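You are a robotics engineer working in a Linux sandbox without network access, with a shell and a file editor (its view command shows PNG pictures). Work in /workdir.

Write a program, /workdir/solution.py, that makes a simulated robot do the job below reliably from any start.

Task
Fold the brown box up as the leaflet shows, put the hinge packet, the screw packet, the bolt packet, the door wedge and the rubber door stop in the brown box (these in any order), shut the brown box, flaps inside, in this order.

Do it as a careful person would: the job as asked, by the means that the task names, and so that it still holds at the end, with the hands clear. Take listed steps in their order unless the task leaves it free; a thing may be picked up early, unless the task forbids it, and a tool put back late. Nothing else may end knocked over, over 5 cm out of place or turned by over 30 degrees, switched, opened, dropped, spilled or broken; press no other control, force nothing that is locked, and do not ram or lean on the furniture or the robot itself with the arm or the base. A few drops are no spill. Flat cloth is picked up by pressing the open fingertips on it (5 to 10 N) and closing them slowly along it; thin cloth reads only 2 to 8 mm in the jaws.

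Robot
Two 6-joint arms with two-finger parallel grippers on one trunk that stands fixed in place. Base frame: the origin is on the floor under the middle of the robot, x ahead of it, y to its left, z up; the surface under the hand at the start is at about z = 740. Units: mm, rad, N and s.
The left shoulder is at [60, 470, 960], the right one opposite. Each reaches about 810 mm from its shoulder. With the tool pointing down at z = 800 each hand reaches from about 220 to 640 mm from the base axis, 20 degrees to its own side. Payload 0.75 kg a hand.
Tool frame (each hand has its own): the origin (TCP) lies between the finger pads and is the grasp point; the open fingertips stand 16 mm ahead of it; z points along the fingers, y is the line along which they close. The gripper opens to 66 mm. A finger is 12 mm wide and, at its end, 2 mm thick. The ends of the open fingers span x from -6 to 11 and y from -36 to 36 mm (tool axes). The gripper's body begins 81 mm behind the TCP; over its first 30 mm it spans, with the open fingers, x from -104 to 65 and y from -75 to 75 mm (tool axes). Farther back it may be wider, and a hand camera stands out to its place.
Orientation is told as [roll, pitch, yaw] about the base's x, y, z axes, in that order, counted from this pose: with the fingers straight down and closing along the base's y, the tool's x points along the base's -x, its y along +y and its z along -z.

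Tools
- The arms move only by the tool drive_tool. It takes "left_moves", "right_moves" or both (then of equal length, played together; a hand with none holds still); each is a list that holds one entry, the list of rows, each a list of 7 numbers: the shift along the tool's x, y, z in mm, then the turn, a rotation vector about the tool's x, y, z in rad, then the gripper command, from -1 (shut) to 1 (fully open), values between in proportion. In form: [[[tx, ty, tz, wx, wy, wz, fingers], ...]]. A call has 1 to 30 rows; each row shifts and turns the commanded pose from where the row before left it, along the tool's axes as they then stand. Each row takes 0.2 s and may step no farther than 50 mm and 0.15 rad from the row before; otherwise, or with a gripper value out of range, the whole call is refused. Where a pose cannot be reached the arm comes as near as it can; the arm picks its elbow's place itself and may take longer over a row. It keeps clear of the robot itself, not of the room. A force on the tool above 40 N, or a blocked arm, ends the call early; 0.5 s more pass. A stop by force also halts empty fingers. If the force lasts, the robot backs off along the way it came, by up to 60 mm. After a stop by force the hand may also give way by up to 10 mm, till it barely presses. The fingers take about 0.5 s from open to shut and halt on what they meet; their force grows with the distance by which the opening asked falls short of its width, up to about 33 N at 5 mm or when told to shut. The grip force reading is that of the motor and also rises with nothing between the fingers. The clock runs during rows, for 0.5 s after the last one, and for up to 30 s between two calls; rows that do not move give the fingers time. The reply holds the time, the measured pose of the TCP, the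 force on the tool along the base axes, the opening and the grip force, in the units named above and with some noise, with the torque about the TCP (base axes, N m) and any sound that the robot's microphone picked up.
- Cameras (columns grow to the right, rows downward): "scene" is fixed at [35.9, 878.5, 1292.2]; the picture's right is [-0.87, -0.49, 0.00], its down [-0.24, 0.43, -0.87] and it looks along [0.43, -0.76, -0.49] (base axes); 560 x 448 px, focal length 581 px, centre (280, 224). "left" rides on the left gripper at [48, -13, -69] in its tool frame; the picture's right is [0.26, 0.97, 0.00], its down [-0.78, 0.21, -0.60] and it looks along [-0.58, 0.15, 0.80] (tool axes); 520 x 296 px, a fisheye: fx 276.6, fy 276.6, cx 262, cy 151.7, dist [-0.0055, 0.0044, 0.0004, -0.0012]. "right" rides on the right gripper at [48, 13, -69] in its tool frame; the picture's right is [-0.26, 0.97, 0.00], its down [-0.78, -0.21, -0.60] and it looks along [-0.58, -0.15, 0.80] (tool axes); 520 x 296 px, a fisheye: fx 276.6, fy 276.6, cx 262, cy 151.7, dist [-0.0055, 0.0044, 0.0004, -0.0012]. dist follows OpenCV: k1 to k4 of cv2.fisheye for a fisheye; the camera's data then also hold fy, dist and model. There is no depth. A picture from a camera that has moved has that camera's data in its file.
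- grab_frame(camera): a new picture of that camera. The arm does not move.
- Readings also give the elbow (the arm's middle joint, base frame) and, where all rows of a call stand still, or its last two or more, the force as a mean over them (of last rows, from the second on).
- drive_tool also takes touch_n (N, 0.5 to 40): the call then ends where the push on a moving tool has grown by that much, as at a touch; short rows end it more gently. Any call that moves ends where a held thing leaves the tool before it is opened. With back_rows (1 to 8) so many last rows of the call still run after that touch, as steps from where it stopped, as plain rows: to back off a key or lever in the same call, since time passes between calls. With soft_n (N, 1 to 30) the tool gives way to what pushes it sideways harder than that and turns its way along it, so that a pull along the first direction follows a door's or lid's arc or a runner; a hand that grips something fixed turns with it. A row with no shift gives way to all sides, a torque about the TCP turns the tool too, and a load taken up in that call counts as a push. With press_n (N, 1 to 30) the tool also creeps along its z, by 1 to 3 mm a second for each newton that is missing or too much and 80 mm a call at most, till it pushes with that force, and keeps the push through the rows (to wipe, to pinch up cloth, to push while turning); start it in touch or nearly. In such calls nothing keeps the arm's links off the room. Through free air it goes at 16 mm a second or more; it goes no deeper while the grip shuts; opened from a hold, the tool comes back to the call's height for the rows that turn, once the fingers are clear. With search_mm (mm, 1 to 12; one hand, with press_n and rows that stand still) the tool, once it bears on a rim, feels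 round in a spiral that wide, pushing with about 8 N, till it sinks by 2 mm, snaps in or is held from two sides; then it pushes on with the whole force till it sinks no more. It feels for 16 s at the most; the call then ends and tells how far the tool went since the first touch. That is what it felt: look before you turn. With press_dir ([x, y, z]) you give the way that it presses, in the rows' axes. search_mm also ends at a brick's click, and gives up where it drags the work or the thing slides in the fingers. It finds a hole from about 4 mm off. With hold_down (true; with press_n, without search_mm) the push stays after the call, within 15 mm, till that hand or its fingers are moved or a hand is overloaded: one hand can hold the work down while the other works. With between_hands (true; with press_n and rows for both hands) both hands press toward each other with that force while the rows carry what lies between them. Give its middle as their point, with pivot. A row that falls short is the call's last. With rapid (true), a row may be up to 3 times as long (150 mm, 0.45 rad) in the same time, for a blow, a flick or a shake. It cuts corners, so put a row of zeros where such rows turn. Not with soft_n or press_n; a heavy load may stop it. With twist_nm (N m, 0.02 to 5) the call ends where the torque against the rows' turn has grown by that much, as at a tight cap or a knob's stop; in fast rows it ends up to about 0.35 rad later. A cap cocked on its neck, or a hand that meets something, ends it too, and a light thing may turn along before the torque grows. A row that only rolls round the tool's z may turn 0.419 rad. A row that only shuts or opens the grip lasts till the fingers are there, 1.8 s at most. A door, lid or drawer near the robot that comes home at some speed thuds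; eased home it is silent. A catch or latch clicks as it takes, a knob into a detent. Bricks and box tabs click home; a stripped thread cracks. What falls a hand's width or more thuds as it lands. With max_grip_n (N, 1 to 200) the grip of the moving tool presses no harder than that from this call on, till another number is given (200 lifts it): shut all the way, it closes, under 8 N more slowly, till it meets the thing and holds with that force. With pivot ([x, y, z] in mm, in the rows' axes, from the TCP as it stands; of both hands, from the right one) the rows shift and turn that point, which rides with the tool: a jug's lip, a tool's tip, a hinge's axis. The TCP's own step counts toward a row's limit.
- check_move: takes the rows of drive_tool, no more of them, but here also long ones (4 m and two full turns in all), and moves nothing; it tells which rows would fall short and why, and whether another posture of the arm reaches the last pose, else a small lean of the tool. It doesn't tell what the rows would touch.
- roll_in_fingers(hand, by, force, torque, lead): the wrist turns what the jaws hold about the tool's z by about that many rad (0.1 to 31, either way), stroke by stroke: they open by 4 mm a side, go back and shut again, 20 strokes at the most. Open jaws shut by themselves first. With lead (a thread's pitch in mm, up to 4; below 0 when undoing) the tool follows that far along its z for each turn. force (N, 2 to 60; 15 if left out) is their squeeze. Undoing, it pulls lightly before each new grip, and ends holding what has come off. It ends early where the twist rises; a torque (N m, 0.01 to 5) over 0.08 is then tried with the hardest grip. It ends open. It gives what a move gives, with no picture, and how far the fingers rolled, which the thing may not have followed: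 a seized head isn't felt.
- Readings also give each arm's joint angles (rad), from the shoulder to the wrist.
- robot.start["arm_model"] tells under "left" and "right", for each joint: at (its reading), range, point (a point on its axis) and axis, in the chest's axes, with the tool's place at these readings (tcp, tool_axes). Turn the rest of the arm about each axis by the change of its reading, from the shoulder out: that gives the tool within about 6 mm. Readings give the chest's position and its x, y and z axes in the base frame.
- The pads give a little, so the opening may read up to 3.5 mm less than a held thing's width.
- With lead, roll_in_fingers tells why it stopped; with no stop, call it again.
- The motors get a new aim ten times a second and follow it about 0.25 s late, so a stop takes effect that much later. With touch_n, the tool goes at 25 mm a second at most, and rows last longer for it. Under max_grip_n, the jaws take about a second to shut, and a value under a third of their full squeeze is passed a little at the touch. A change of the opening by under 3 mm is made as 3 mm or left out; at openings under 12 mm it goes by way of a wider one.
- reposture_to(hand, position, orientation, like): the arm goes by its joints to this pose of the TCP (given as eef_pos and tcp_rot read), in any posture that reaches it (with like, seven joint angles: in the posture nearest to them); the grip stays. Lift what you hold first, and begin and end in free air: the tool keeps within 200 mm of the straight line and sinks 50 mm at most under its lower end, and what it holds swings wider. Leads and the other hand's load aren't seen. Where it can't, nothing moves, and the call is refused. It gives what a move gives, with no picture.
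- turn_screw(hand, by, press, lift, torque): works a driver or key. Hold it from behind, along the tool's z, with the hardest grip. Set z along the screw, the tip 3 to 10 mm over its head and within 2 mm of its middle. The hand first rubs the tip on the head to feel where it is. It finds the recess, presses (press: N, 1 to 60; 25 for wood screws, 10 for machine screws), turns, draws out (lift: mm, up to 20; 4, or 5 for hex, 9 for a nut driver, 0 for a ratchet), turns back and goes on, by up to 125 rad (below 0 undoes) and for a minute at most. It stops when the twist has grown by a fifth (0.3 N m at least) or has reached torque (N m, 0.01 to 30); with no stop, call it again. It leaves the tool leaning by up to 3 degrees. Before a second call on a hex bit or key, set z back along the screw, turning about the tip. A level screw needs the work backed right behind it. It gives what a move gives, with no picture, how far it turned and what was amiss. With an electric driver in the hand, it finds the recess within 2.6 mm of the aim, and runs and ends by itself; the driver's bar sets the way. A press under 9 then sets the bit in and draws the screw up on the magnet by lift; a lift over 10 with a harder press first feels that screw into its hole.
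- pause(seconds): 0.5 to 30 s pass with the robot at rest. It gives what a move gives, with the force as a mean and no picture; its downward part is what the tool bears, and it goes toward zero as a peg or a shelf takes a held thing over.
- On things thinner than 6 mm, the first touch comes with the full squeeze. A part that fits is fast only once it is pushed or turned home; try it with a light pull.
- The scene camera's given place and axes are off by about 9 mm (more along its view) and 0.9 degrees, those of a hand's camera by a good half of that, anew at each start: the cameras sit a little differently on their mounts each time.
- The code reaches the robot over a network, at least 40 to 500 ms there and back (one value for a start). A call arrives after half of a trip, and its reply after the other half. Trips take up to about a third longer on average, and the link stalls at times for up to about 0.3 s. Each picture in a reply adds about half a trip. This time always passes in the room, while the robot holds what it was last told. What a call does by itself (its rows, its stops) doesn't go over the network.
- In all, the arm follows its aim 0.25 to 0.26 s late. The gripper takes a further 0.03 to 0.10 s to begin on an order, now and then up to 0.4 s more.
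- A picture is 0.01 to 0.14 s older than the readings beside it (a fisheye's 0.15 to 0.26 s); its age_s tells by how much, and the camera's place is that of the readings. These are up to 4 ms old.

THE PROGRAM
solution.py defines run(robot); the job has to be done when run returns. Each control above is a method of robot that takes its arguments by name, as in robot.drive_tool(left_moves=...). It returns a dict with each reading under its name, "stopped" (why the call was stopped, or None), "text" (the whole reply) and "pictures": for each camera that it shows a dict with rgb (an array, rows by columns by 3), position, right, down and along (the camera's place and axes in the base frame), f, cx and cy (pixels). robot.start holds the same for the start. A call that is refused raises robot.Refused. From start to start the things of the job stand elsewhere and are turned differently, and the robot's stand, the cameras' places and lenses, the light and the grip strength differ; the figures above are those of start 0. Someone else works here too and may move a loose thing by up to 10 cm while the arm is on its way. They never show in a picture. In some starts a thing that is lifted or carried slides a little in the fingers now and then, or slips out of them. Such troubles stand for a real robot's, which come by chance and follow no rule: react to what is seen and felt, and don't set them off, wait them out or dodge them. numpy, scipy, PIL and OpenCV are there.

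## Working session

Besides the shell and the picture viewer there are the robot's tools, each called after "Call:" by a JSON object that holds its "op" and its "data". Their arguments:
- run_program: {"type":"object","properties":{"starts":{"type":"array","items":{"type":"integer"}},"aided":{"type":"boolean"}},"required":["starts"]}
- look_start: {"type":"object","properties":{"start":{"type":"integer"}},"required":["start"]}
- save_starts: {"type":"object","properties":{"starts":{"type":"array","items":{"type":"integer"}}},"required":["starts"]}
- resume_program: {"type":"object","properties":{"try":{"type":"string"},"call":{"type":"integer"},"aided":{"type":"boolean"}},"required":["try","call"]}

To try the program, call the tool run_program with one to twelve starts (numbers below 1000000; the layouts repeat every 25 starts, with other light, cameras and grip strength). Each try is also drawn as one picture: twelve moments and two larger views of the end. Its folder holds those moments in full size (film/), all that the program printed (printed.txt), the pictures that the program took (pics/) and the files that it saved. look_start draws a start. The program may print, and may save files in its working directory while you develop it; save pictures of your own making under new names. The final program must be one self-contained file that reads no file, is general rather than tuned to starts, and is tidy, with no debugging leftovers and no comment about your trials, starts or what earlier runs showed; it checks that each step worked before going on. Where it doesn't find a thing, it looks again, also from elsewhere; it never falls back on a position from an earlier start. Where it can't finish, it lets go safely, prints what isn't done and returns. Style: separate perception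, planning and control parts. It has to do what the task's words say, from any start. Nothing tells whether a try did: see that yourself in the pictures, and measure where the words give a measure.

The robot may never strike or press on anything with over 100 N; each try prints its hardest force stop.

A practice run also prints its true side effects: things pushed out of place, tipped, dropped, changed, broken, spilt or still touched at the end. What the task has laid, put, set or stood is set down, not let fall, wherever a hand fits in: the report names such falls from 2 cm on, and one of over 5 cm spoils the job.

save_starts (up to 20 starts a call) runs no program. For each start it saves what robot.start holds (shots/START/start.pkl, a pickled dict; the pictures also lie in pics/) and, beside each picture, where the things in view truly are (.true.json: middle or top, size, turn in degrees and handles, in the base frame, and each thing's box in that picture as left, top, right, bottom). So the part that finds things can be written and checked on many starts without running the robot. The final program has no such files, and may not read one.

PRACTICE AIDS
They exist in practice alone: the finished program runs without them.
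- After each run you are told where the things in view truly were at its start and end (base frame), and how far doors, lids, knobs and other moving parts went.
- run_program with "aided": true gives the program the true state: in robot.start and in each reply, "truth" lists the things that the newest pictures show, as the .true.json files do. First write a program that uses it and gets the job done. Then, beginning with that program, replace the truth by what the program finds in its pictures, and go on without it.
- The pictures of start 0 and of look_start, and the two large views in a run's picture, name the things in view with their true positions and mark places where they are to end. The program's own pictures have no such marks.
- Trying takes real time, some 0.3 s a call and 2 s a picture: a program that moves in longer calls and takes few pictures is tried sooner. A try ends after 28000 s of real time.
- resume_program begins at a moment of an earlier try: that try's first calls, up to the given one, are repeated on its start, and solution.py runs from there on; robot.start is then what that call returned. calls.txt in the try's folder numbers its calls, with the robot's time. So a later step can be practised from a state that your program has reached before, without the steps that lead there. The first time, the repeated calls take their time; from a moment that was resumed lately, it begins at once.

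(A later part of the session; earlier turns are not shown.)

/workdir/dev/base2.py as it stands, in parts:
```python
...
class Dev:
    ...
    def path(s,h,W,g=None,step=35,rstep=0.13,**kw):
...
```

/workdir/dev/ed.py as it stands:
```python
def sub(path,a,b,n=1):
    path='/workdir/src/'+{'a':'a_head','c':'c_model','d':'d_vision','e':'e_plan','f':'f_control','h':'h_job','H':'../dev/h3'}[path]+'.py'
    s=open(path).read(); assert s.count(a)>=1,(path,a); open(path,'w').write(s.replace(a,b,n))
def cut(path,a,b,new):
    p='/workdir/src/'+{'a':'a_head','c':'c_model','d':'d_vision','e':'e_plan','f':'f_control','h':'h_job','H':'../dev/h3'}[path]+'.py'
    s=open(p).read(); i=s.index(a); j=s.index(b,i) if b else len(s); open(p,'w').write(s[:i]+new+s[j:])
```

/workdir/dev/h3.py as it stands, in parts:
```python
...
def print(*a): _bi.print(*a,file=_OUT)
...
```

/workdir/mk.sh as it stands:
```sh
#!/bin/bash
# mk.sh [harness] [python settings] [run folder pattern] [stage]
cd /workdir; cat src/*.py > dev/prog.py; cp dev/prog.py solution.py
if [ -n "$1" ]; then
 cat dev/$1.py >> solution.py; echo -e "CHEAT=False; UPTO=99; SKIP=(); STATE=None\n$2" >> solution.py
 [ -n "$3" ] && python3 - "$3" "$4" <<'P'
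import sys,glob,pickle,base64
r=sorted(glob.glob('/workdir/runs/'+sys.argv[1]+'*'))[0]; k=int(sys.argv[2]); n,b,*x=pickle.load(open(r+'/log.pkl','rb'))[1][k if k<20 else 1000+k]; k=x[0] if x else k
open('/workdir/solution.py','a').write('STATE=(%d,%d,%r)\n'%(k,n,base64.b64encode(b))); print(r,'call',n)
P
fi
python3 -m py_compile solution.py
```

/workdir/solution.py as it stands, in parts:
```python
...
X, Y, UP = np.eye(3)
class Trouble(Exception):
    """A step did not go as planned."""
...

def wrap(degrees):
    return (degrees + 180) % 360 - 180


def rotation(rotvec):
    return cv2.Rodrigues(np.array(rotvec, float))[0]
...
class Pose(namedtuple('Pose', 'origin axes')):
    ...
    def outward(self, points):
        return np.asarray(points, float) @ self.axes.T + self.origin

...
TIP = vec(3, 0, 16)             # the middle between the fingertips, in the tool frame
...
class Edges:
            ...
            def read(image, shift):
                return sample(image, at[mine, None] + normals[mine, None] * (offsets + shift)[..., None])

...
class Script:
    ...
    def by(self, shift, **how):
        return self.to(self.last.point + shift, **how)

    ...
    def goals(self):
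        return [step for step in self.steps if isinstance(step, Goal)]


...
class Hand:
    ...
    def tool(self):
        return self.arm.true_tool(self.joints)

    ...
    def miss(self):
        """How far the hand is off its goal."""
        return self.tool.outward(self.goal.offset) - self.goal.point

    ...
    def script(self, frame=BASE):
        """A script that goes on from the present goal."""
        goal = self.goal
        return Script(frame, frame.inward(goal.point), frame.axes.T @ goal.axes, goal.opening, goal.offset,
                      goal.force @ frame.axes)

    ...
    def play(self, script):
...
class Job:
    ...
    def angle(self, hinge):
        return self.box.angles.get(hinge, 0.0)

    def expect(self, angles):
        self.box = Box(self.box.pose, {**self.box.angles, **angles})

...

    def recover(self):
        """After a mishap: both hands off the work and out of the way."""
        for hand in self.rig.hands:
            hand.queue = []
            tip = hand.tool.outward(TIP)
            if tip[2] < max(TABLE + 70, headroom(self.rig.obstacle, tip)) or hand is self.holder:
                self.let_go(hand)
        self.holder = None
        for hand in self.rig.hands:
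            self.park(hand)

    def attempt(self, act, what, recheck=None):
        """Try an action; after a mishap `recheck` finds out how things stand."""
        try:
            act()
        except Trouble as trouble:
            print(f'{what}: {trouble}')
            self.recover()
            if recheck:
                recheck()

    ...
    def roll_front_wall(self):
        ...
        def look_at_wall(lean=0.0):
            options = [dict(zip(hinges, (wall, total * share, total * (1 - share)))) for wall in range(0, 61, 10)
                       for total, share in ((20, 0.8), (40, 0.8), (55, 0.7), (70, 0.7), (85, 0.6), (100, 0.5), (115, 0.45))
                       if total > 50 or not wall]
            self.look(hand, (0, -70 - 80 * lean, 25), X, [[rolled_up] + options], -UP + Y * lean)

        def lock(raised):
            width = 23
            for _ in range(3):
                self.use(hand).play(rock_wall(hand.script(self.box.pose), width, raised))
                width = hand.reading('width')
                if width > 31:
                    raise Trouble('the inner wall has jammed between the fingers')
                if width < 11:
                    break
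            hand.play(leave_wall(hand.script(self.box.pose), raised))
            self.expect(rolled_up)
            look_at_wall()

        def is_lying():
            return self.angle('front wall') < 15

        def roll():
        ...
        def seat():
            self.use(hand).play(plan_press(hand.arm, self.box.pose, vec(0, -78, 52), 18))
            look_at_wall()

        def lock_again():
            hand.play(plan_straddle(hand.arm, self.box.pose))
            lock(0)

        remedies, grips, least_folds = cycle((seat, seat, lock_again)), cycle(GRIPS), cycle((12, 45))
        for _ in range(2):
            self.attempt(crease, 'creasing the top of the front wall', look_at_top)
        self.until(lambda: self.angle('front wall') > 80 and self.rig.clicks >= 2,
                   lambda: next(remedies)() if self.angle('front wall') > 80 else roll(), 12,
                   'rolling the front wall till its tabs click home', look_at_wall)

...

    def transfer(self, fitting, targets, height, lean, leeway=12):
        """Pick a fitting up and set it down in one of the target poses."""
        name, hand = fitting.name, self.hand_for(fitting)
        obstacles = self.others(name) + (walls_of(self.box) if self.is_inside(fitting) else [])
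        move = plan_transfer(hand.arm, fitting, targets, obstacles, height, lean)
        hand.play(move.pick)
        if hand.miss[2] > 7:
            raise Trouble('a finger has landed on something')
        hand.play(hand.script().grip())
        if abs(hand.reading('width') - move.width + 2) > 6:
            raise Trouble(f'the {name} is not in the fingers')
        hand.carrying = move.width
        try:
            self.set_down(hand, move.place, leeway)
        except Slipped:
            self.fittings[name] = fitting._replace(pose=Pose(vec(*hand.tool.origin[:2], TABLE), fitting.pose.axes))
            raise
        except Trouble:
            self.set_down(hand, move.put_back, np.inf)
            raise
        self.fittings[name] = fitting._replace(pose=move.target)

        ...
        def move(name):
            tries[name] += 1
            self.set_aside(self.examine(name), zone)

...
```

View /workdir/dev/touch.png

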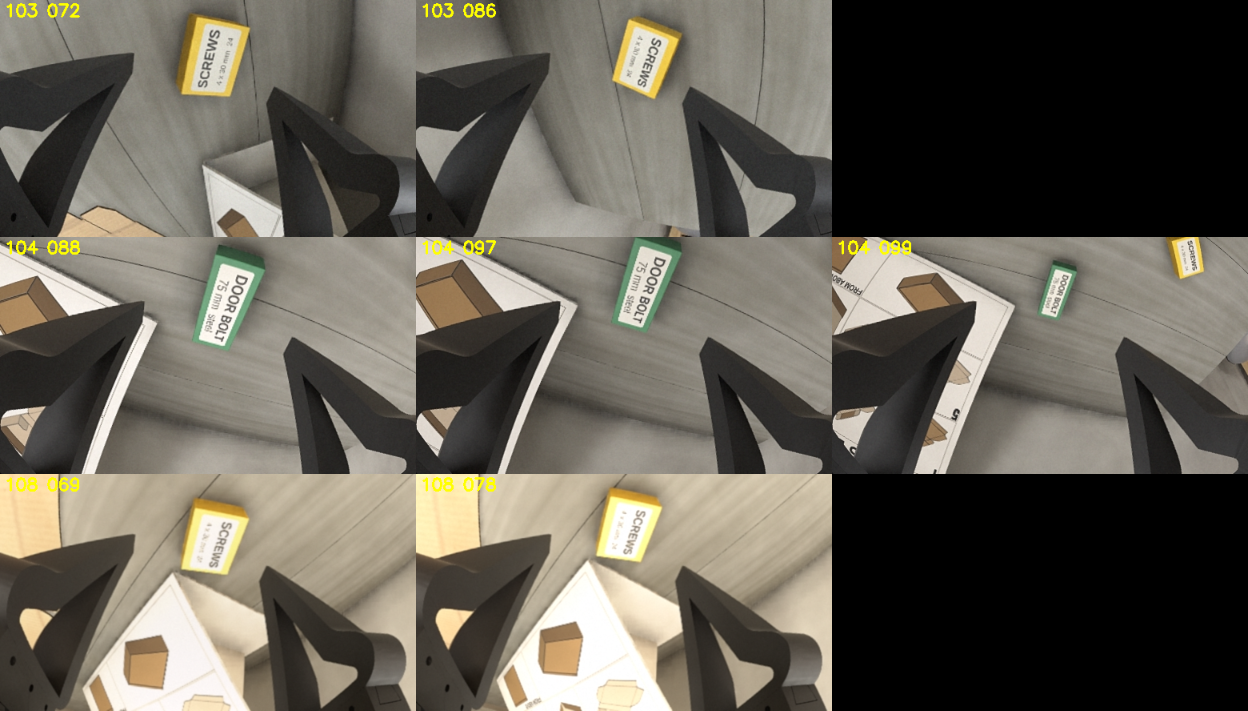

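```bash
cd /workdir; python3 - <<'P'
import sys; sys.path.insert(0,'dev')
from ed import *
sub('h','''            self.expect(rolled_up)
            look_at_wall()

        def is_lying():''','''            self.expect(rolled_up)
            look_at_wall()
            if self.angle('front wall') > 80:
                seat()

        def is_lying():''')
sub('h','''            lock(raised)
            if raised and self.angle('front wall') > 80:
                seat()
''','''            lock(raised)
''')
sub('h','cycle((seat, seat, lock_again))','cycle((seat, lock_again))')
sub('h','''    def transfer(self, fitting, targets, height, lean, leeway=12):''','''    def descend(self, hand, script):
        """Bring the open fingers down round a fitting. A touch at the very end of the way does no harm."""
        try:
            hand.play(script)
        except Blocked:
            if np.linalg.norm((hand.tool.outward(TIP) - script.goals[-1].point) * (0.5, 0.5, 1)) > 7:
                raise
            hand.play(hand.script().by(UP * 2))
        if hand.miss[2] > 7:
            raise Trouble('a finger has landed on something')

    def transfer(self, fitting, targets, height, lean, leeway=12):''')
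sub('h','''        hand.play(move.pick)
        if hand.miss[2] > 7:
            raise Trouble('a finger has landed on something')
''','''        self.descend(hand, move.pick)
''')
sub('h','''    def recover(self):
        """After a mishap: both hands off the work and out of the way."""
        for hand in self.rig.hands:''','''    def withdraw(self):
        """Take both hands off the work and out of the way."""
        for hand in self.rig.hands:''')
sub('h','''    def attempt(self, act, what, recheck=None):''','''    def recover(self):
        """Withdraw the hands, going on from where they are if they are stopped on the way."""
        for _ in range(3):
            try:
                return self.withdraw()
            except Trouble as trouble:
                print(f'withdrawing the hands: {trouble}')

    def attempt(self, act, what, recheck=None):''')
P
./mk.sh; diff <(cat dev/src_B4/*.py) solution.py; grep -n -i "start [0-9]\|trial \|earlier\|debug\|todo\|open(\|pickle" solution.py; awk 'length>140' solution.py | wc -l
python3 - <<'P'
import ast,re
src=open('/workdir/solution.py').read(); t=ast.parse(src)
names=[n.name for n in ast.walk(t) if isinstance(n,(ast.FunctionDef,ast.ClassDef))]
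names+=[x.id for n in ast.walk(t) if isinstance(n,ast.Assign) for tg in n.targets for x in ast.walk(tg) if isinstance(x,ast.Name) and x.id.isupper()]
print('unused:',[n for n in set(names) if len(re.findall(r'\b'+n+r'\b',src))<2])
P
```

```text
1867,1868c1867,1868
<     def recover(self):
<         """After a mishap: both hands off the work and out of the way."""
---
>     def withdraw(self):
>         """Take both hands off the work and out of the way."""
1877a1878,1885
>     def recover(self):
>         """Withdraw the hands, going on from where they are if they are stopped on the way."""
>         for _ in range(3):
>             try:
>                 return self.withdraw()
>             except Trouble as trouble:
>                 print(f'withdrawing the hands: {trouble}')
> 
2110a2119,2120
>             if self.angle('front wall') > 80:
>                 seat()
2138,2139d2147
<             if raised and self.angle('front wall') > 80:
<                 seat()
2149c2157
<         remedies, grips, least_folds = cycle((seat, seat, lock_again)), cycle(GRIPS), cycle((12, 45))
---
>         remedies, grips, least_folds = cycle((seat, lock_again)), cycle(GRIPS), cycle((12, 45))
2334a2343,2353
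>     def descend(self, hand, script):
>         """Bring the open fingers down round a fitting. A touch at the very end of the way does no harm."""
>         try:
>             hand.play(script)
>         except Blocked:
>             if np.linalg.norm((hand.tool.outward(TIP) - script.goals[-1].point) * (0.5, 0.5, 1)) > 7:
>                 raise
>             hand.play(hand.script().by(UP * 2))
>         if hand.miss[2] > 7:
>             raise Trouble('a finger has landed on something')
> 
2340,2342c2359
<         hand.play(move.pick)
<         if hand.miss[2] > 7:
<             raise Trouble('a finger has landed on something')
---
>         self.descend(hand, move.pick)
575:            trial = moved(x)
628:        trial = Box(box.pose, {**box.angles, **angles})
0
unused: ['wrap']
```

```bash
cd /workdir; sed -n 128,664p src/e_plan.py
```

```text
def swung(axes, most, step=4):
    """An orientation, then ever farther swung about the line along which the fingers close."""
    return [turn(axes[:, 1], angle) @ axes for angle in sorted(np.arange(-most, most + 1, step), key=abs)]


def leaned(arm, frame, point, axes, most, step=4):
    """An orientation, then ever more leaning toward the shoulder or away from the trunk."""
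    ways = [np.cross(UP, way) @ frame.axes for way in (arm.shoulder - frame.outward(point), X)]
    return [axes] + [turn(way, angle) @ axes for angle in range(step, most + 1, step) for way in ways]


def fingertip(axes, way, opening):
    """The lowest corner of the fingertip that lies toward `way`, in the tool frame."""
    return TIP + (-np.clip(axes[2, 0] * 100, -5, 5), np.sign(axes[:, 1] @ way) * (opening / 2 + 1), 0)


def aim_camera(arm, frame, target, distance, axes):
    sight = axes @ unit((-0.38, 0.15 * arm.side, 1))
    return Script(frame, target - sight * distance + axes @ (TIP - arm.mount.origin), axes).to().call()


def plan_look(arm, frame, target, axes, distance, roll=0.0, both_rolls=True):
    orientations = leaned(arm, frame, target, axes, 40)
    return choose(arm, lambda each: aim_camera(arm, frame, target, distance, each), orientations, both_rolls, roll)


def plan_calibration(arm, blank, count):
    """Views of the flat blank from many sides and with many rolls of the wrist."""
    random, views = np.random.default_rng(0), []
    for spin in (0, -90, 90, -170, -45, 45, -135, 0, -90, 90)[:count]:
        for _ in range(200):
            axes = turn(X, random.uniform(-35, 35)) @ turn(Y, random.uniform(-35, 35)) @ turn(UP, spin * arm.side) @ DOWN
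            target = blank.outward((random.uniform(-70, 70), random.uniform(-110, 240), 0))
            script = aim_camera(arm, BASE, target, random.uniform(220, 330), axes)
            path, (x, _, z) = joint_path(arm, script), script.last.point
            if path is not None and 260 < x < 520 and z > TABLE + 80 and path[0, 4] > 0.35:
                views.append((path[0, 5], script))
                break
    return [script for _, script in sorted(views, key=lambda pair: pair[0])]


# ---- Folding

Flap = namedtuple('Flap', 'hinge outward length double')       # `double`: it has two creases side by side


def flap_of(name, along):
    """A flap of the lying blank, with the point of its hinge at which it is worked."""
    panel = PANELS[name]
    if name == 'wall top':
        return Flap(vec(along, -132, 0), panel.outward, 49.0, True)
    hinge = panel.hinge + np.abs(np.cross(panel.outward, UP)) * along
    return Flap(hinge, panel.outward, ((panel.outline - hinge) @ panel.outward).max(), False)


def rest_after(peak):
    """The angle to which a crease springs back."""
    return 0.63 * (peak - 17.5) + 1.3


def reach_of(flap, angle):
    """How far the flap's edge stands out beyond its crease, seen from above."""
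    return flap.length * cos(angle) + CARD * sin(angle)


def stand_for(flap, angle):
    """How far behind the crease the inner finger stands, so that the outer one comes down beside the flap."""
    return min(flap.length + 6, OPEN - 5 - reach_of(flap, angle))


def crease_stroke(length, angle, stand, peak):
    """One finger stands on the card behind the crease while the other lifts the flap by its edge and bends it.

    Returns (tilt of the hand, angle of the flap, opening) for the part in which the edge sticks to the finger,
    and for the part in which it slides.
    """
    def state(tilt, bend):
        if bend <= 90 + tilt:
            return tilt, bend, length * cos(bend - tilt) + CARD * sin(bend - tilt) + stand * cos(tilt) - CARD * sin(tilt)
        return tilt, bend, (CARD + stand * sin(bend) + CARD * cos(bend)) / sin(bend - tilt)

    sticking, sliding = [], []
    for tilt in np.linspace(0, 38, 9):
        bend = tilt + np.degrees(np.arcsin(min(1, sin(angle) + stand / length * sin(tilt))))
        sticking.append(state(tilt, bend))
        if bend - tilt >= 56:
            end = peak if stand > 0.72 * length else min(peak, 132)
            for bend in np.linspace(bend, end, int(max(0, end - bend) / 8) + 2)[1:]:
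                tilt = max(tilt, min(38, bend - 65)) if bend < 140 else np.interp(bend, (140, 155, 178), (38, 32, 7))
                sliding.append(state(tilt, bend))
            break
    return sticking, sliding


def add_stroke(script, flap, angle, stand, peak):
    """Go on from a pinch: bend the flap, let go of it and lift the hand.

    A double crease is pushed less toward the end, where a push along the flap would bend the outer crease.
    """
    spot, level = script.last.point, script.last.axes
    sticking, sliding = crease_stroke(flap.length, angle, stand, peak)

    def hand(tilt, opening, squeeze=0):
        return dict(axes=turn(np.cross(flap.outward, UP), tilt) @ level, opening=max(0, opening - squeeze),
                    offset=fingertip(level, -flap.outward, opening))

    for k, (tilt, _, opening) in enumerate(sticking[1:], 1):
        script.to(**hand(tilt, opening, 8), force=script.last.force * (UP if flap.double and k > 4 else 1), pace=0.65)
        if k in (3, 6, len(sticking) - 1):
            script.bear(max_grip_n=8 if k > 3 else 12 if angle < 12 else 10)
    for tilt, _, opening in sliding:
        script.to(**hand(tilt, opening, 2), force=script.last.force * (1, 1, 0) - 16 * UP, pace=0.46, rows=2)
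    if sliding:
        script.to(rows=2).call(max_grip_n=18)
    tilt, _, opening = (sticking + sliding)[-1]
    script.to(**hand(tilt, opening + 4), force=-12 * UP)
    for tilt, _, opening in [state for state in sliding[-2::-1] if state[1] > 130]:
        script.to(**hand(tilt, opening + 4), pace=0.6)
    script.to(**hand(min(tilt, 20), OPEN), rows=5).to(**hand(4, OPEN), force=-2 * UP)
    return script.to(spot + UP * 5, force=0 * UP).to(spot + UP * 70).call()


def plan_pinch(arm, frame, flap, angle, peak):
    """Stand one finger behind a crease and close the other on the flap's edge, so that a stroke can follow."""
    stand = stand_for(flap, angle)
    spot, width = flap.hinge - flap.outward * (stand + 1) + UP * 2 * CARD, stand + reach_of(flap, angle)

    def write(axes):
        axes = turn(np.cross(flap.outward, UP), -2.6 if angle < 12 else 0) @ axes
        script = Script(frame, spot + UP * 60, axes, offset=fingertip(axes, -flap.outward, OPEN))
        script.ease_to(spot + UP * (flap.length * sin(min(angle, 40)) + 9))
        script.to(spot + UP * 6, pace=0.3).to(spot, force=-2 * UP, pace=0.15).to(force=-20 * UP).to().call()
        script.to(opening=width - (14 if angle < 33 else 8), offset=fingertip(axes, -flap.outward, width),
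                  force=-20 * UP - flap.outward * (4.5 + 1.5 * frame.axes[0] @ flap.outward))
        return script.bear(max_grip_n=12 if angle < 12 else 10)

    return choose(arm, write, swung(tool_axes(-UP, flap.outward), 40),
                  then=lambda script: add_stroke(script, flap, angle, stand, peak))


def plan_hold(arm, frame, y, away, opening=OPEN):
    """Press the card onto the table with a hand that leans away, its camera toward the other hand."""
    spot = vec(0, y, 2 * CARD)
    axes = tool_axes(-UP - away, X)
    axes = axes if axes[:, 0] @ away < 0 else rolled(axes)

    def write(axes):
        script = Script(frame, spot + UP * 90, axes, opening, TIP + X * 4).ease_to(spot + UP * 18)
        return script.to(spot, force=-2 * UP, pace=0.15).to(force=-15 * UP).to().call()

    return choose(arm, write, swung(axes, 16), both_rolls=False)


def plan_overbend(arm, frame, flap, angle):
    """Sweep a standing wall as far inward as it goes, with the outer finger."""
    hinge, radius, peak = flap.hinge + UP * CARD, 42, 146

    def ray(bend):
        return flap.outward * cos(bend) + UP * sin(bend)

    def contact(bend):
        if bend >= 90:
            return hinge + ray(bend) * radius - ray(bend + 90) * CARD
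        return hinge + ray(bend) * flap.length - ray(bend + 90) * CARD - UP * (flap.length - radius)

    def write(axes):
        beside = contact(angle) + flap.outward * 10
        script = Script(frame, beside + UP * 50, axes, offset=fingertip(axes, flap.outward, OPEN - 2))
        script.ease_to(beside + UP * 22).to(beside, pace=0.35).to(contact(angle), pace=0.17)
        for bend in np.linspace(angle, peak, int((peak - angle) / 6) + 2)[1:]:
            script.to(contact(bend), force=ray(bend + 90) * 5.5 * min(1, (bend - angle) / 50))
        script.to(force=-flap.outward * 6 - UP * 14).bear().to(force=-flap.outward * 9 - UP * 22).to().bear()
        script.to(force=-flap.outward * 10 - UP * 26).to(rows=2).call().to(force=ray(peak + 90) * 4, rows=3)
        for bend in np.linspace(peak, 105, 6)[1:]:
            script.to(contact(bend), force=0 * UP)
        return script.to(contact(95) + flap.outward * 12).by(UP * 50).call()

    return choose(arm, write, swung(tool_axes(-UP, flap.outward), 40))


def plan_ear(arm, box, side, end, peak):
    """Pinch an ear of a standing side, swing it in beyond its place and bring it back."""
    name = sided('back ear' if end > 0 else 'front ear', side)
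    hinge = vec(side * (SIDE_X + 32 * cos(box.angles[sided('side', side)])), end * EAR_Y, 33)
    angle = box.angles.get(name, 0)
    angle = angle if angle > 0 else min(0, angle + 14)          # the open fingers take in a slightly splayed ear

    def write(axes):
        def at(bend):
            return hinge + turn(UP, bend * side * end) @ Y * end * 38, turn(UP, max(bend, bend / 4) * side * end) @ axes

        point, entry = at(angle)
        script = Script(box.pose, point + UP * 60, entry, 40).ease_to(point + UP * 32).to(point, pace=0.4).grip()
        for bend in np.linspace(angle, peak, int((peak - angle) / 7.5) + 2)[1:]:
            script.to(*at(bend))
        script.to(rows=2).call()
        for bend in np.linspace(peak, 88, 12)[1:]:
            script.to(*at(bend))
        return script.to(opening=30, rows=3).by(UP * 60).call()

    return choose(arm, write, leaned(arm, box.pose, hinge, tool_axes(-UP, X), 3, 3))


def front_ray(angle):
    return vec(0, -cos(angle), sin(angle))


def on_inner_wall(wall, folds, radius=44.7):
    """A point of the inner wall when the front wall and the two folds of its top have these angles."""
    return vec(0, -END_Y, CARD) + WALL * front_ray(wall) + 6.7 * front_ray(wall + folds / 2) + radius * front_ray(wall + folds)


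def behind_inner_wall(folds, radius=32):
    """Where a fingertip pushes the inner wall of the standing front wall down, and which way."""
    normal = front_ray(182 + folds)
    return on_inner_wall(92, folds, radius) - 3 * normal, normal


def pinch_top(script, level):
    """Add the rows that close the fingers on the narrow top of the lying front wall, the inner one standing on the wall."""
    script.to((0, -138, 3), level, 16, -6 * UP, fingertip(level, -Y, 16), pace=0.1).to(force=Y * 4 - UP * 16)
    return script.to((0, -130, 3), opening=0, offset=fingertip(level, -Y, 0), rows=4).to(rows=3).call()


def plan_crimp(arm, frame, folds):
    """Get a finger under the inner wall and pinch the top of the lying front wall, so that it can be bent over.

    Without the pinch, the weaker of the top's two creases would take all the bending.
    """
    def write(axes):
        start = vec(0, on_inner_wall(0, folds)[1] - 18, 3)
        script = Script(frame, start + UP * 90, turn(X, 38) @ axes, offset=fingertip(axes, -Y, OPEN)).ease_to(start + UP * 17)
        script.to(start, pace=0.17).to((0, -165, 3), pace=0.17)
        return pinch_top(script.to((0, -150, 5), axes, 45, offset=fingertip(axes, -Y, 45), pace=0.5).call(), axes)

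    return choose(arm, write, swung(tool_axes(-UP, Y), 8), then=lift_by_top)


def bend_top(script):
    return script.to(axes=turn(X, -32) @ script.last.axes, pace=0.6).to(rows=2)


def crimp_again(script):
    """Go on from a pinch that has not closed: bend the top as it is held, and pinch it anew."""
    level = script.last.axes
    bend_top(script).to(axes=level, force=-6 * UP, pace=0.6).call()
    return pinch_top(script.to((0, -138, 3), opening=16, offset=fingertip(level, -Y, 16), rows=4), level)


def lift_by_top(script):
    """Go on from a pinch: bend the top over, lift the front wall by it and let go."""
    def top(wall):
        return vec(0, -END_Y - 3, 5) + WALL * front_ray(wall)

    level = script.last.axes
    bend_top(script).to(top(0), turn(X, -22) @ level, force=0 * UP).call()
    for wall in np.linspace(0, 75, 11)[1:]:
        script.to(top(wall))
    script.to(rows=2).to(top(55), pace=0.3).to(top(38), turn(X, -10) @ level, pace=0.3).call()
    return script.to(opening=44, offset=TIP, rows=3).by(UP * 70).call()


def plan_roll(arm, frame, wall):
    """Push the half-raised front wall upright with the outer finger, then its inner wall down with the inner finger.

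    The hand leans so far that the inner wall's edge swings through between the fingers and ends under the inner one.
    """
    def write(axes):
        def hand(tilt, opening, way=-Y):
            return dict(axes=turn(X, tilt) @ axes, opening=opening, offset=fingertip(axes, way, opening))

        def behind_wall(angle, gap=0):
            tilt = np.interp(angle, (10, 90), (25, 54))
            corner = vec(0, -END_Y, CARD) + WALL * front_ray(angle) - 3 * front_ray(angle + 90)
            point = corner - np.interp(angle, (30, 70), (10, 7)) * front_ray(max(angle, 90 - tilt)) - gap * front_ray(180 - tilt)
            return dict(point=np.maximum(point, (-np.inf, -np.inf, 5)), **hand(tilt, OPEN))

        first = behind_wall(wall, np.interp(wall, (30, 50), (14, 9)))
        script = Script(frame, **{**first, 'point': first['point'] - first['axes'][:, 2] * 75}).ease_to(first['point'])
        for angle in np.linspace(wall - 5, 90, int((90 - wall) / 6) + 2):
            script.to(**behind_wall(angle), force=front_ray(angle + 90) * np.interp(angle, (wall - 5, 80), (0, 4)), pace=0.35)
        script.to().call().to(**hand(54, 42), rows=3)
        point, normal = behind_inner_wall(118)
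        return script.to(**hand(10, 42), pace=0.7).to(point, **hand(0, 40, Y), force=normal * 6, pace=0.6).to().call()

    return choose(arm, write, swung(tool_axes(-UP, Y), 8))


def take_wall(script, raised):
    """Go on from a roll, till the fingers have both walls between them down to `raised` above the floor.

    The inner fingertip stays on the inner wall's face till that is steep; before, its edge would jam between the pads.
    """
    axes = script.last.axes

    def hand(opening):
        return dict(opening=opening, offset=fingertip(axes, Y, opening))

    script.to(**hand(41), rows=3).to(behind_inner_wall(132)[0], **hand(36), pace=0.15)
    script.to((0, -63, 23), **hand(20), force=-3 * UP, pace=0.1).to().call()
    return script.to((0, -59, 9 + raised), **hand(24), force=-6 * UP * (not raised), pace=0.12).call()


def plan_straddle(arm, frame):
    """Put the open fingers astride the rolled wall."""
    def write(axes):
        return Script(frame, (0, -76, 110), axes, 36).ease_to(vec(0, -76, 66)).to((0, -76, 16), pace=0.3)

    return choose(arm, write, swung(tool_axes(-UP, Y), 8))


def rock_wall(script, width, raised):
    """Squeeze the rolled wall with a hand that leans inward and then rights itself.

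    The inner finger so rises with the inner wall while its tabs ride over the floor to their slots.
    """
    level = tool_axes(-UP, Y * np.sign(script.last.axes[1, 1]))
    top, lean = vec(0, -END_Y - CARD, 49), turn(X, -9) @ level

    def on_outer_finger(opening):
        return fingertip(level, -Y, opening - 2) - UP * (43 - raised)

    script.to(top, lean, width + 6, -8 * UP * (not raised), on_outer_finger(width + 6), pace=0.3).call(max_grip_n=12)
    script.to(opening=0, offset=on_outer_finger(width + 3), rows=3)
    return script.to(axes=turn(X, 1) @ level, offset=on_outer_finger(max(10, width - 9)), rows=7).to(rows=2).call()


def leave_wall(script, raised):
    """Let go of the squeezed wall so gently that its tabs stay in their slots.

    Raised fingers slide down the wall first; they drag the inner wall along where its own spring is too weak.
    """
    script.to(axes=turn(X, -5) @ script.last.axes, rows=3).call().to(rows=3).call(max_grip_n=14)
    if raised:
        script.to(force=-28 * UP).to(rows=2).call(max_grip_n=14).to(rows=4).call(max_grip_n=9)
        script.by(-UP * raised, force=-8 * UP, rows=3)
    script.to(opening=20, rows=6).call(max_grip_n=14)
    return script.by(UP * 5, force=0 * UP, rows=3).to(opening=OPEN, rows=3).by(UP * 70)


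def plan_press(arm, frame, top, force):
    """Press on the top of the box with both open fingers."""
    def write(axes):
        script = Script(frame, top + UP * 45, axes).ease_to(top + UP * 14).to(top, pace=0.15)
        return script.to(force=-force * UP).to(rows=2).to(force=0 * UP).by(UP * 45).call()

    return choose(arm, write, swung(tool_axes(-UP, X), 8))


def plan_drag(arm, box, station):
    """Pinch a standing wall and slide the box to a station."""
    goal = box.pose.inverse().then(station)
    count = int(max(np.linalg.norm(goal.origin), abs(goal.yaw) * 3.5) / 15) + 1
    walls = [(flap_of(name, along), box.angles[name]) for along in (0, -45, 45)
             for name in ('front wall', 'right side', 'left side') if 55 < box.angles.get(name, 0) < 110]
    for wall, angle in walls:
        upward = wall.outward * cos(angle) + UP * sin(angle)
        point = wall.hinge + upward * 27 + (Y * 3.3 if wall.outward[1] else 0)

        def write(axes):
            script = Script(box.pose, point + UP * 65, axes, 44).ease_to(point + UP * 38).to(point, pace=0.4).grip()
            for u in np.arange(1, count + 1) / count:
                step = Pose(goal.origin * u, turn(UP, goal.yaw * u))
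                script.to(step.outward(point), step.axes @ axes)
            return script.to(rows=2).to(opening=44, rows=3).by(UP * 65).call()

        try:
            return choose(arm, write, [axes for along in (upward + UP, UP, UP - wall.outward * 0.15)
                                       for axes in swung(tool_axes(-along, wall.outward), 12)])
        except OutOfReach:
            continue
    raise OutOfReach(f'the {arm.name} hand finds no wall to drag the box by')


# ---- The lid

def back_ray(angle):
    return vec(0, cos(angle), sin(angle))


def on_lid(wall, lid, along, above=0.0):
    """A point `along` the lid from its hinge and `above` its inner face's middle plane."""
    return vec(0, END_Y, CARD) + WALL * back_ray(wall) + along * back_ray(wall + lid) + above * back_ray(wall + lid + 90)


def from_the_front(lean):
    """A hand that reaches in from the front wall's side, its camera on top."""
    axes = tool_axes(back_ray(lean - 90), X)
    return axes if axes[2, 0] > 0 else rolled(axes)


def plan_steady(arm, box, side):
    """Hold the box down by a side wall, clear of the lid's way."""
    point = vec(side * (SIDE_X + 33 * cos(box.angles[sided('side', side)])), -34, 34)

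    def write(axes):
        script = Script(box.pose, point + UP * 65, axes, 30).ease_to(point + UP * 35)
        return script.to(point, pace=0.3).grip().to(force=-10 * UP).call()

    return choose(arm, write, swung(from_the_front(45), 12), both_rolls=False)


def plan_break_back_wall(arm, box, side):
    """Pinch a wing of the lying lid and swing lid and back wall up as one."""
    angle, peak = max(0, box.angles.get('back wall', 0)), 65
    across = X * side * (WING_X + 14 * cos(box.angles[sided('lid wing', side)]))

    def write(axes):
        def at(bend):
            return on_lid(bend, 0, 80, 14) + across, turn(X, bend) @ axes

        point, entry = at(angle)
        script = Script(box.pose, point + UP * 80, entry, 36).ease_to(point + UP * 42 - X * side * 5)
        script.to(point, pace=0.35).grip()
        for bend in np.linspace(angle, peak, 16)[1:]:
            script.to(*at(bend))
        script.to(rows=2).call()
        for bend in np.linspace(peak, 28, 9)[1:]:
            script.to(*at(bend))
        return script.to(opening=40, rows=3).by(-script.last.axes[:, 2] * 70).call()

    axes = turn(Y, -10 * side) @ tool_axes(-back_ray(68), X)
    return choose(arm, write, swung(axes, 8))


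def on_lid_outside(total):
    """Where the lid is pushed, when back wall and lid are bent by `total` together."""
    along = np.interp(total, (20, 90, 135), (120, 110, 95))
    return on_lid(min(total, 90), max(0, total - 90), along, -np.interp(total, (15, 30), (9, 3)))


def lid_under(tip):
    """The angle of the lid when it bears against a fingertip and the back wall is upright."""
    _, y, z = tip - on_lid(90, 0, 0)
    return np.degrees(np.arctan2(-y, z)) + 0.6


BEHIND_LID = tool_axes(-back_ray(45), Y)


def push_lid(script, start, end, force=2.5):
    """Add the rows that push the lid on from one angle to another."""
    axes = max((BEHIND_LID, rolled(BEHIND_LID)), key=lambda axes: axes[:, 0] @ script.last.axes[:, 0])
    for total in np.linspace(start, end, int(abs(end - start) / 4.5) + 2)[1:]:
        tilt = np.interp(total, (100, 160), (0, 18))
        script.to(on_lid_outside(total), turn(X, tilt) @ axes, force=back_ray(total + 90) * force)
    return script


def plan_raise_lid(arm, box, total):
    """Get behind the lid with shut fingers and push it up."""
    _, y, z = on_lid(box.angles['back wall'], box.angles.get('lid', 0), 115) - Y * END_Y
    start = np.degrees(np.arctan2(z, y))
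    behind = on_lid_outside(start) + (0, 60, -20)

    def write(axes):
        script = Script(box.pose, behind * (1, 1, 0) + UP * (z + 110), axes, 0).ease_to(behind)
        return push_lid(script.to(on_lid_outside(start) - UP * 20), start, total, 2)

    return choose(arm, write, [BEHIND_LID])


def plan_raise_bent_lid(arm, box, total):
    """The same for a lid that has sprung open: the back wall has to be upright first, or the wings catch on the ears."""
    wall, lid = box.angles['back wall'], box.angles['lid']
    behind = on_lid(wall, lid, 12, -3) + Y * 30

    def write(axes):
        script = Script(box.pose, behind + (0, 60, 130), axes, 0).ease_to(behind)
        for bend in np.linspace(wall, 90, 8):
            script.to(on_lid(bend, lid, 12, -3), force=back_ray(bend + lid + 90) * 4, pace=0.3)
        return push_lid(script.to(on_lid_outside(total), pace=0.3), total, total, 2)

    return choose(arm, write, [BEHIND_LID])


def plan_fence(arm, box):
    """Stand the fingertips before the front wall, so that the box cannot slide that way."""
    def write(axes):
        return Script(box.pose, (0, -170, 90), axes).ease_to(vec(0, -105, 32)).to((0, -90, 32), pace=0.3).call()

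    return choose(arm, write, swung(from_the_front(45), 8), both_rolls=False)


def on_flap(box, lid, flap, radius):
    """A point on the outside of the lid's flap and the normal into it."""
    wall = box.angles['back wall']
    normal = back_ray(wall + lid + flap + 90)
    return on_lid(wall, lid, LID) + radius * back_ray(wall + lid + flap) - CARD * normal, normal


def plan_tuck(arm, box, tucked):
    """Bend the flap of the nearly shut lid in, so that it points behind the front wall."""
    lid, rest = box.angles['lid'], box.angles['lid flap']

    def write(axes):
        point, _ = on_flap(box, lid, rest, 28)
        script = Script(box.pose, point + (0, -45, 25), axes, offset=TIP + X * 5).ease_to(point - Y * 14)
        for flap in np.linspace(rest, tucked, 9):
            point, normal = on_flap(box, lid, flap, 28)
            script.to(point, force=normal * (flap - rest) / 6, pace=0.15)
        return script.to().call()

    return choose(arm, write, swung(from_the_front(35), 8), both_rolls=False)


def follow_flap(script, box, tucked, total):
    """Add the rows that keep the flap bent in while the lid comes down, till back wall and lid are bent by `total`."""
    start, end = box.angles['lid'], total - box.angles['back wall']
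    for lid, radius in zip(np.linspace(start, end, 4)[1:], np.linspace(28, 26, 4)[1:]):
        script.to(on_flap(box, lid, tucked - (lid - start) / 2, radius)[0])
    return script


# ---- The fittings

WAYS = np.array([(cos(a), sin(a)) for a in range(0, 360, 5)])


def gap(a, b):
    """The distance between the convex hulls of two sets of points, seen from above; negative if they overlap."""
    return ((b[:, :2] @ WAYS.T).min(0) - (a[:, :2] @ WAYS.T).max(0)).max()


def footprint(box):
    return box.pose.outward(Shape(box.angles).edge_points(slice(None, None, 3)))


def room_taken(box):
    """Points for the hands to keep clear of; a half-raised lid is taken to stand rather high."""
    if not 14 < box.angles.get('back wall', 0) < 60:
        return footprint(box)
    return np.vstack([footprint(box), footprint(Box(box.pose, {**box.angles, 'back wall': 48, 'lid': 8}))])


Grasp = namedtuple('Grasp', 'point axes width')
```

```bash
cd /workdir; python3 - <<'P'
import sys; sys.path.insert(0,'dev')
from ed import *
sub('a','''def wrap(degrees):
    return (degrees + 180) % 360 - 180


''','')
P
./mk.sh; grep -c "wrap" solution.py; python3 -c "import solution; print(solution.run)"; cp -r src dev/src_B5; cp solution.py dev/solution_B5.py; cat dev/src_B4/*.py > dev/solution_B4.py; cmp dev/solution_B4.py runs/080_start100/solution.py && echo B4 saved
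```

```text
0
<function run at 0x7f66ba693a60>
B4 saved
```

Call:
{"op": "run_program", "data": {"starts": [112,113,114,115,116,117,118,119,120,121,122,123], "aided": false}}

```text
start 112: the program ran to its end; ended at 1511 s after 551 calls; force stops 0; side effects: none; picture: runs/081_start112/film.png
truly, at the start (base frame, mm): brown box middle [431.0, 67.0, 741.0], turned -178.0 degrees; hinge packet middle [657.0, 339.0, 749.0], turned -101.0 degrees; brown box inside top [431.0, 65.0, 743.0], turned -178.0 degrees; screw packet middle [329.0, 320.0, 750.0], turned 136.0 degrees; bolt packet middle [414.0, 432.0, 749.0], turned 146.0 degrees; door wedge middle [525.0, -393.0, 750.0], turned -71.0 degrees; rubber door stop middle [370.0, -334.0, 750.0], turned -156.0 degrees; brown box inner wall middle [425.0, 227.0, 741.0], turned to -0.0 degrees (shut 90.0, open 0.0); brown box right back ear middle [305.0, -43.0, 741.0], turned to 0.0 degrees (shut 90.0, open 0.0); brown box wall top middle [426.0, 200.0, 741.0], turned to -0.0 degrees (shut 90.0, open 0.0); brown box front wall middle [427.0, 173.0, 741.0], turned to -0.0 degrees (shut 90.0, open 0.0); brown box right lid wing middle [319.0, -147.0, 741.0], turned to 0.0 degrees (shut 90.0, open 0.0); brown box back wall middle [436.0, -38.0, 741.0], turned to -0.0 degrees (shut 90.0, open 0.0); brown box lid middle [439.0, -139.0, 741.0], turned to 0.0 degrees (shut 90.0, open 0.0); brown box right side middle [301.0, 62.0, 741.0], turned to 0.0 degrees (shut 90.0, open 0.0); brown box right front ear middle [297.0, 169.0, 741.0], turned to -0.0 degrees (shut 90.0, open 0.0)
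truly, at the end (base frame, mm): brown box middle [411.0, -10.0, 741.0], turned 178.0 degrees; brown box inside top [411.0, -12.0, 743.0], turned 178.0 degrees; brown box back wall middle [408.0, -93.0, 766.0], turned to 87.3 degrees (shut 90.0, open 0.0); brown box wall top middle [415.0, 69.0, 790.0], turned to 89.1 degrees (shut 90.0, open 0.0); brown box front wall middle [415.0, 72.0, 766.0], turned to 89.4 degrees (shut 90.0, open 0.0); brown box lid flap middle [414.0, 60.0, 772.0], turned to 87.6 degrees (shut 90.0, open 0.0); brown box lid middle [411.0, -17.0, 791.0], turned to 91.9 degrees (shut 90.0, open 0.0); brown box right lid wing middle [311.0, -9.0, 772.0], turned to 97.1 degrees (shut 90.0, open 0.0)
truly, parts that move: brown box inner wall turns from 90 (shut) to 0 (open) degrees: -0 at the start, -1.3 to 109.6 on the way, 90 at the end; brown box right back ear turns from 90 (shut) to 0 (open) degrees: 0 at the start, -31.6 to 161.1 on the way, 89.4 at the end; brown box wall top turns from 90 (shut) to 0 (open) degrees: -0 at the start, -0 to 101.8 on the way, 89.1 at the end; brown box front wall turns from 90 (shut) to 0 (open) degrees: -0 at the start, -0.2 to 90.5 on the way, 89.4 at the end; brown box right lid wing turns from 90 (shut) to 0 (open) degrees: 0 at the start, 0 to 172 on the way, 97.1 at the end; brown box back wall turns from 90 (shut) to 0 (open) degrees: -0 at the start, -2 to 90.5 on the way, 87.3 at the end; brown box lid turns from 90 (shut) to 0 (open) degrees: 0 at the start, -0.6 to 92.1 on the way, 91.9 at the end; brown box right side turns from 90 (shut) to 0 (open) degrees: 0 at the start, 0 to 150.2 on the way, 90.7 at the end
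rolling the front wall till its tabs click home: the inner wall has jammed between the fingers

start 113: the program ran to its end; ended at 1239 s after 495 calls; force stops 0; side effects: none; picture: runs/081_start113/film.png
truly, at the start (base frame, mm): brown box middle [402.0, 59.0, 741.0], turned -169.0 degrees; hinge packet middle [383.0, 365.0, 749.0], turned 11.0 degrees; brown box inside top [402.0, 57.0, 743.0], turned -169.0 degrees; screw packet middle [486.0, 335.0, 750.0], turned 81.0 degrees; bolt packet middle [290.0, 331.0, 749.0], turned 65.0 degrees; door wedge middle [427.0, -327.0, 750.0], turned 44.0 degrees; rubber door stop middle [310.0, -445.0, 750.0], turned 70.0 degrees; brown box inner wall middle [372.0, 216.0, 741.0], turned to -0.0 degrees (shut 90.0, open 0.0); brown box left front ear middle [510.0, 188.0, 741.0], turned to -0.0 degrees (shut 90.0, open 0.0); brown box wall top middle [377.0, 189.0, 741.0], turned to -0.0 degrees (shut 90.0, open 0.0); brown box front wall middle [382.0, 163.0, 741.0], turned to -0.0 degrees (shut 90.0, open 0.0); brown box right back ear middle [293.0, -69.0, 741.0], turned to 0.0 degrees (shut 90.0, open 0.0); brown box right side middle [273.0, 34.0, 741.0], turned to 0.0 degrees (shut 90.0, open 0.0); brown box right lid wing middle [322.0, -170.0, 741.0], turned to 0.0 degrees (shut 90.0, open 0.0); brown box left side middle [530.0, 83.0, 741.0], turned to 0.0 degrees (shut 90.0, open 0.0); brown box back wall middle [421.0, -45.0, 741.0], turned to -0.0 degrees (shut 90.0, open 0.0)
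truly, at the end (base frame, mm): brown box middle [406.0, 7.0, 741.0], turned -178.0 degrees; brown box inside top [406.0, 5.0, 743.0], turned -178.0 degrees; brown box wall top middle [404.0, 85.0, 790.0], turned to 88.2 degrees (shut 90.0, open 0.0); brown box front wall middle [404.0, 89.0, 766.0], turned to 89.4 degrees (shut 90.0, open 0.0); brown box lid flap middle [404.0, 77.0, 771.0], turned to 87.5 degrees (shut 90.0, open 0.0); brown box back wall middle [409.0, -76.0, 766.0], turned to 87.4 degrees (shut 90.0, open 0.0); brown box lid middle [406.0, 0.0, 790.0], turned to 92.1 degrees (shut 90.0, open 0.0)
truly, parts that move: brown box inner wall turns from 90 (shut) to 0 (open) degrees: -0 at the start, -1.4 to 107.8 on the way, 91 at the end; brown box left front ear turns from 90 (shut) to 0 (open) degrees: -0 at the start, -26.1 to 160.4 on the way, 89.6 at the end; brown box wall top turns from 90 (shut) to 0 (open) degrees: -0 at the start, -0 to 100.4 on the way, 88.2 at the end; brown box front wall turns from 90 (shut) to 0 (open) degrees: -0 at the start, -0.2 to 90.6 on the way, 89.4 at the end; brown box right back ear turns from 90 (shut) to 0 (open) degrees: 0 at the start, -30.3 to 159.2 on the way, 89.5 at the end; brown box right side turns from 90 (shut) to 0 (open) degrees: 0 at the start, 0 to 150.1 on the way, 90.7 at the end; brown box right lid wing turns from 90 (shut) to 0 (open) degrees: 0 at the start, 0 to 172 on the way, 96.1 at the end; brown box left side turns from 90 (shut) to 0 (open) degrees: 0 at the start, 0 to 148.6 on the way, 89.6 at the end

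start 114: the program ran to its end; ended at 1304 s after 537 calls; force stops 1, the hardest at 40 N; side effects: none; picture: runs/081_start114/film.png
truly, at the start (base frame, mm): brown box middle [414.0, 92.0, 741.0], turned -179.0 degrees; hinge packet middle [325.0, 462.0, 749.0], turned -12.0 degrees; brown box inside top [414.0, 91.0, 743.0], turned -179.0 degrees; screw packet middle [393.0, 356.0, 750.0], turned -134.0 degrees; bolt packet middle [706.0, 362.0, 749.0], turned 44.0 degrees; door wedge middle [381.0, -352.0, 750.0], turned 133.0 degrees; rubber door stop middle [513.0, -283.0, 750.0], turned 163.0 degrees; brown box right lid wing middle [298.0, -120.0, 741.0], turned to 0.0 degrees (shut 90.0, open 0.0); brown box right back ear middle [286.0, -16.0, 741.0], turned to 0.0 degrees (shut 90.0, open 0.0); brown box lid middle [419.0, -114.0, 741.0], turned to 0.0 degrees (shut 90.0, open 0.0); brown box back wall middle [416.0, -13.0, 741.0], turned to -0.0 degrees (shut 90.0, open 0.0); brown box inner wall middle [411.0, 252.0, 741.0], turned to -0.0 degrees (shut 90.0, open 0.0); brown box wall top middle [411.0, 225.0, 741.0], turned to -0.0 degrees (shut 90.0, open 0.0); brown box left front ear middle [542.0, 203.0, 741.0], turned to -0.0 degrees (shut 90.0, open 0.0); brown box front wall middle [412.0, 198.0, 741.0], turned to -0.0 degrees (shut 90.0, open 0.0); brown box lid flap middle [421.0, -210.0, 741.0], turned to 0.0 degrees (shut 90.0, open 0.0)
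truly, at the end (base frame, mm): brown box middle [404.0, -18.0, 741.0], turned 174.0 degrees; brown box inside top [404.0, -20.0, 743.0], turned 174.0 degrees; brown box back wall middle [396.0, -100.0, 766.0], turned to 87.7 degrees (shut 90.0, open 0.0); brown box wall top middle [412.0, 60.0, 790.0], turned to 89.3 degrees (shut 90.0, open 0.0); brown box front wall middle [412.0, 63.0, 766.0], turned to 89.4 degrees (shut 90.0, open 0.0); brown box inner wall middle [411.0, 56.0, 766.0], turned to 89.9 degrees (shut 90.0, open 0.0); brown box lid middle [403.0, -25.0, 788.0], turned to 93.6 degrees (shut 90.0, open 0.0)
truly, parts that move: brown box right lid wing turns from 90 (shut) to 0 (open) degrees: 0 at the start, 0 to 172 on the way, 99.2 at the end; brown box right back ear turns from 90 (shut) to 0 (open) degrees: 0 at the start, -29 to 160.2 on the way, 89.4 at the end; brown box lid turns from 90 (shut) to 0 (open) degrees: 0 at the start, -0.5 to 93.6 on the way, 93.6 at the end; brown box back wall turns from 90 (shut) to 0 (open) degrees: -0 at the start, -2.6 to 90.5 on the way, 87.7 at the end; brown box inner wall turns from 90 (shut) to 0 (open) degrees: -0 at the start, -1.3 to 106.7 on the way, 89.9 at the end; brown box wall top turns from 90 (shut) to 0 (open) degrees: -0 at the start, -0 to 99.6 on the way, 89.3 at the end; brown box left front ear turns from 90 (shut) to 0 (open) degrees: -0 at the start, -23.6 to 159.6 on the way, 89.6 at the end; brown box front wall turns from 90 (shut) to 0 (open) degrees: -0 at the start, -0.2 to 90.8 on the way, 89.4 at the end
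raising a side: stopped in row 1 (left hand): the force on the tool passed its limit at 40 N (the readings are from after the stop); the commanded pose is now the measured one

start 115: the program ran to its end; ended at 1259 s after 532 calls; force stops 0; side effects: none; picture: runs/081_start115/film.png
truly, at the start (base frame, mm): brown box middle [434.0, 207.0, 741.0], turned 172.0 degrees; hinge packet middle [318.0, 542.0, 749.0], turned 171.0 degrees; brown box inside top [433.0, 205.0, 743.0], turned 172.0 degrees; screw packet middle [437.0, 435.0, 750.0], turned -176.0 degrees; bolt packet middle [499.0, 586.0, 749.0], turned -100.0 degrees; door wedge middle [471.0, -332.0, 750.0], turned -67.0 degrees; rubber door stop middle [619.0, 96.0, 750.0], turned -26.0 degrees; oak peg middle [329.0, -720.0, 767.0], turned 180.0 degrees; oak peg middle [291.0, -720.0, 767.0], turned 180.0 degrees; brown box inner wall middle [456.0, 365.0, 741.0], turned to -0.0 degrees (shut 90.0, open 0.0); brown box right front ear middle [319.0, 331.0, 741.0], turned to -0.0 degrees (shut 90.0, open 0.0); brown box wall top middle [452.0, 339.0, 741.0], turned to -0.0 degrees (shut 90.0, open 0.0); oak peg middle [253.0, -720.0, 767.0], turned 180.0 degrees; brown box front wall middle [448.0, 311.0, 741.0], turned to -0.0 degrees (shut 90.0, open 0.0); end rail middle [290.0, -816.0, 846.0], turned 180.0 degrees; brown box right side middle [304.0, 225.0, 741.0], turned to 0.0 degrees (shut 90.0, open 0.0)
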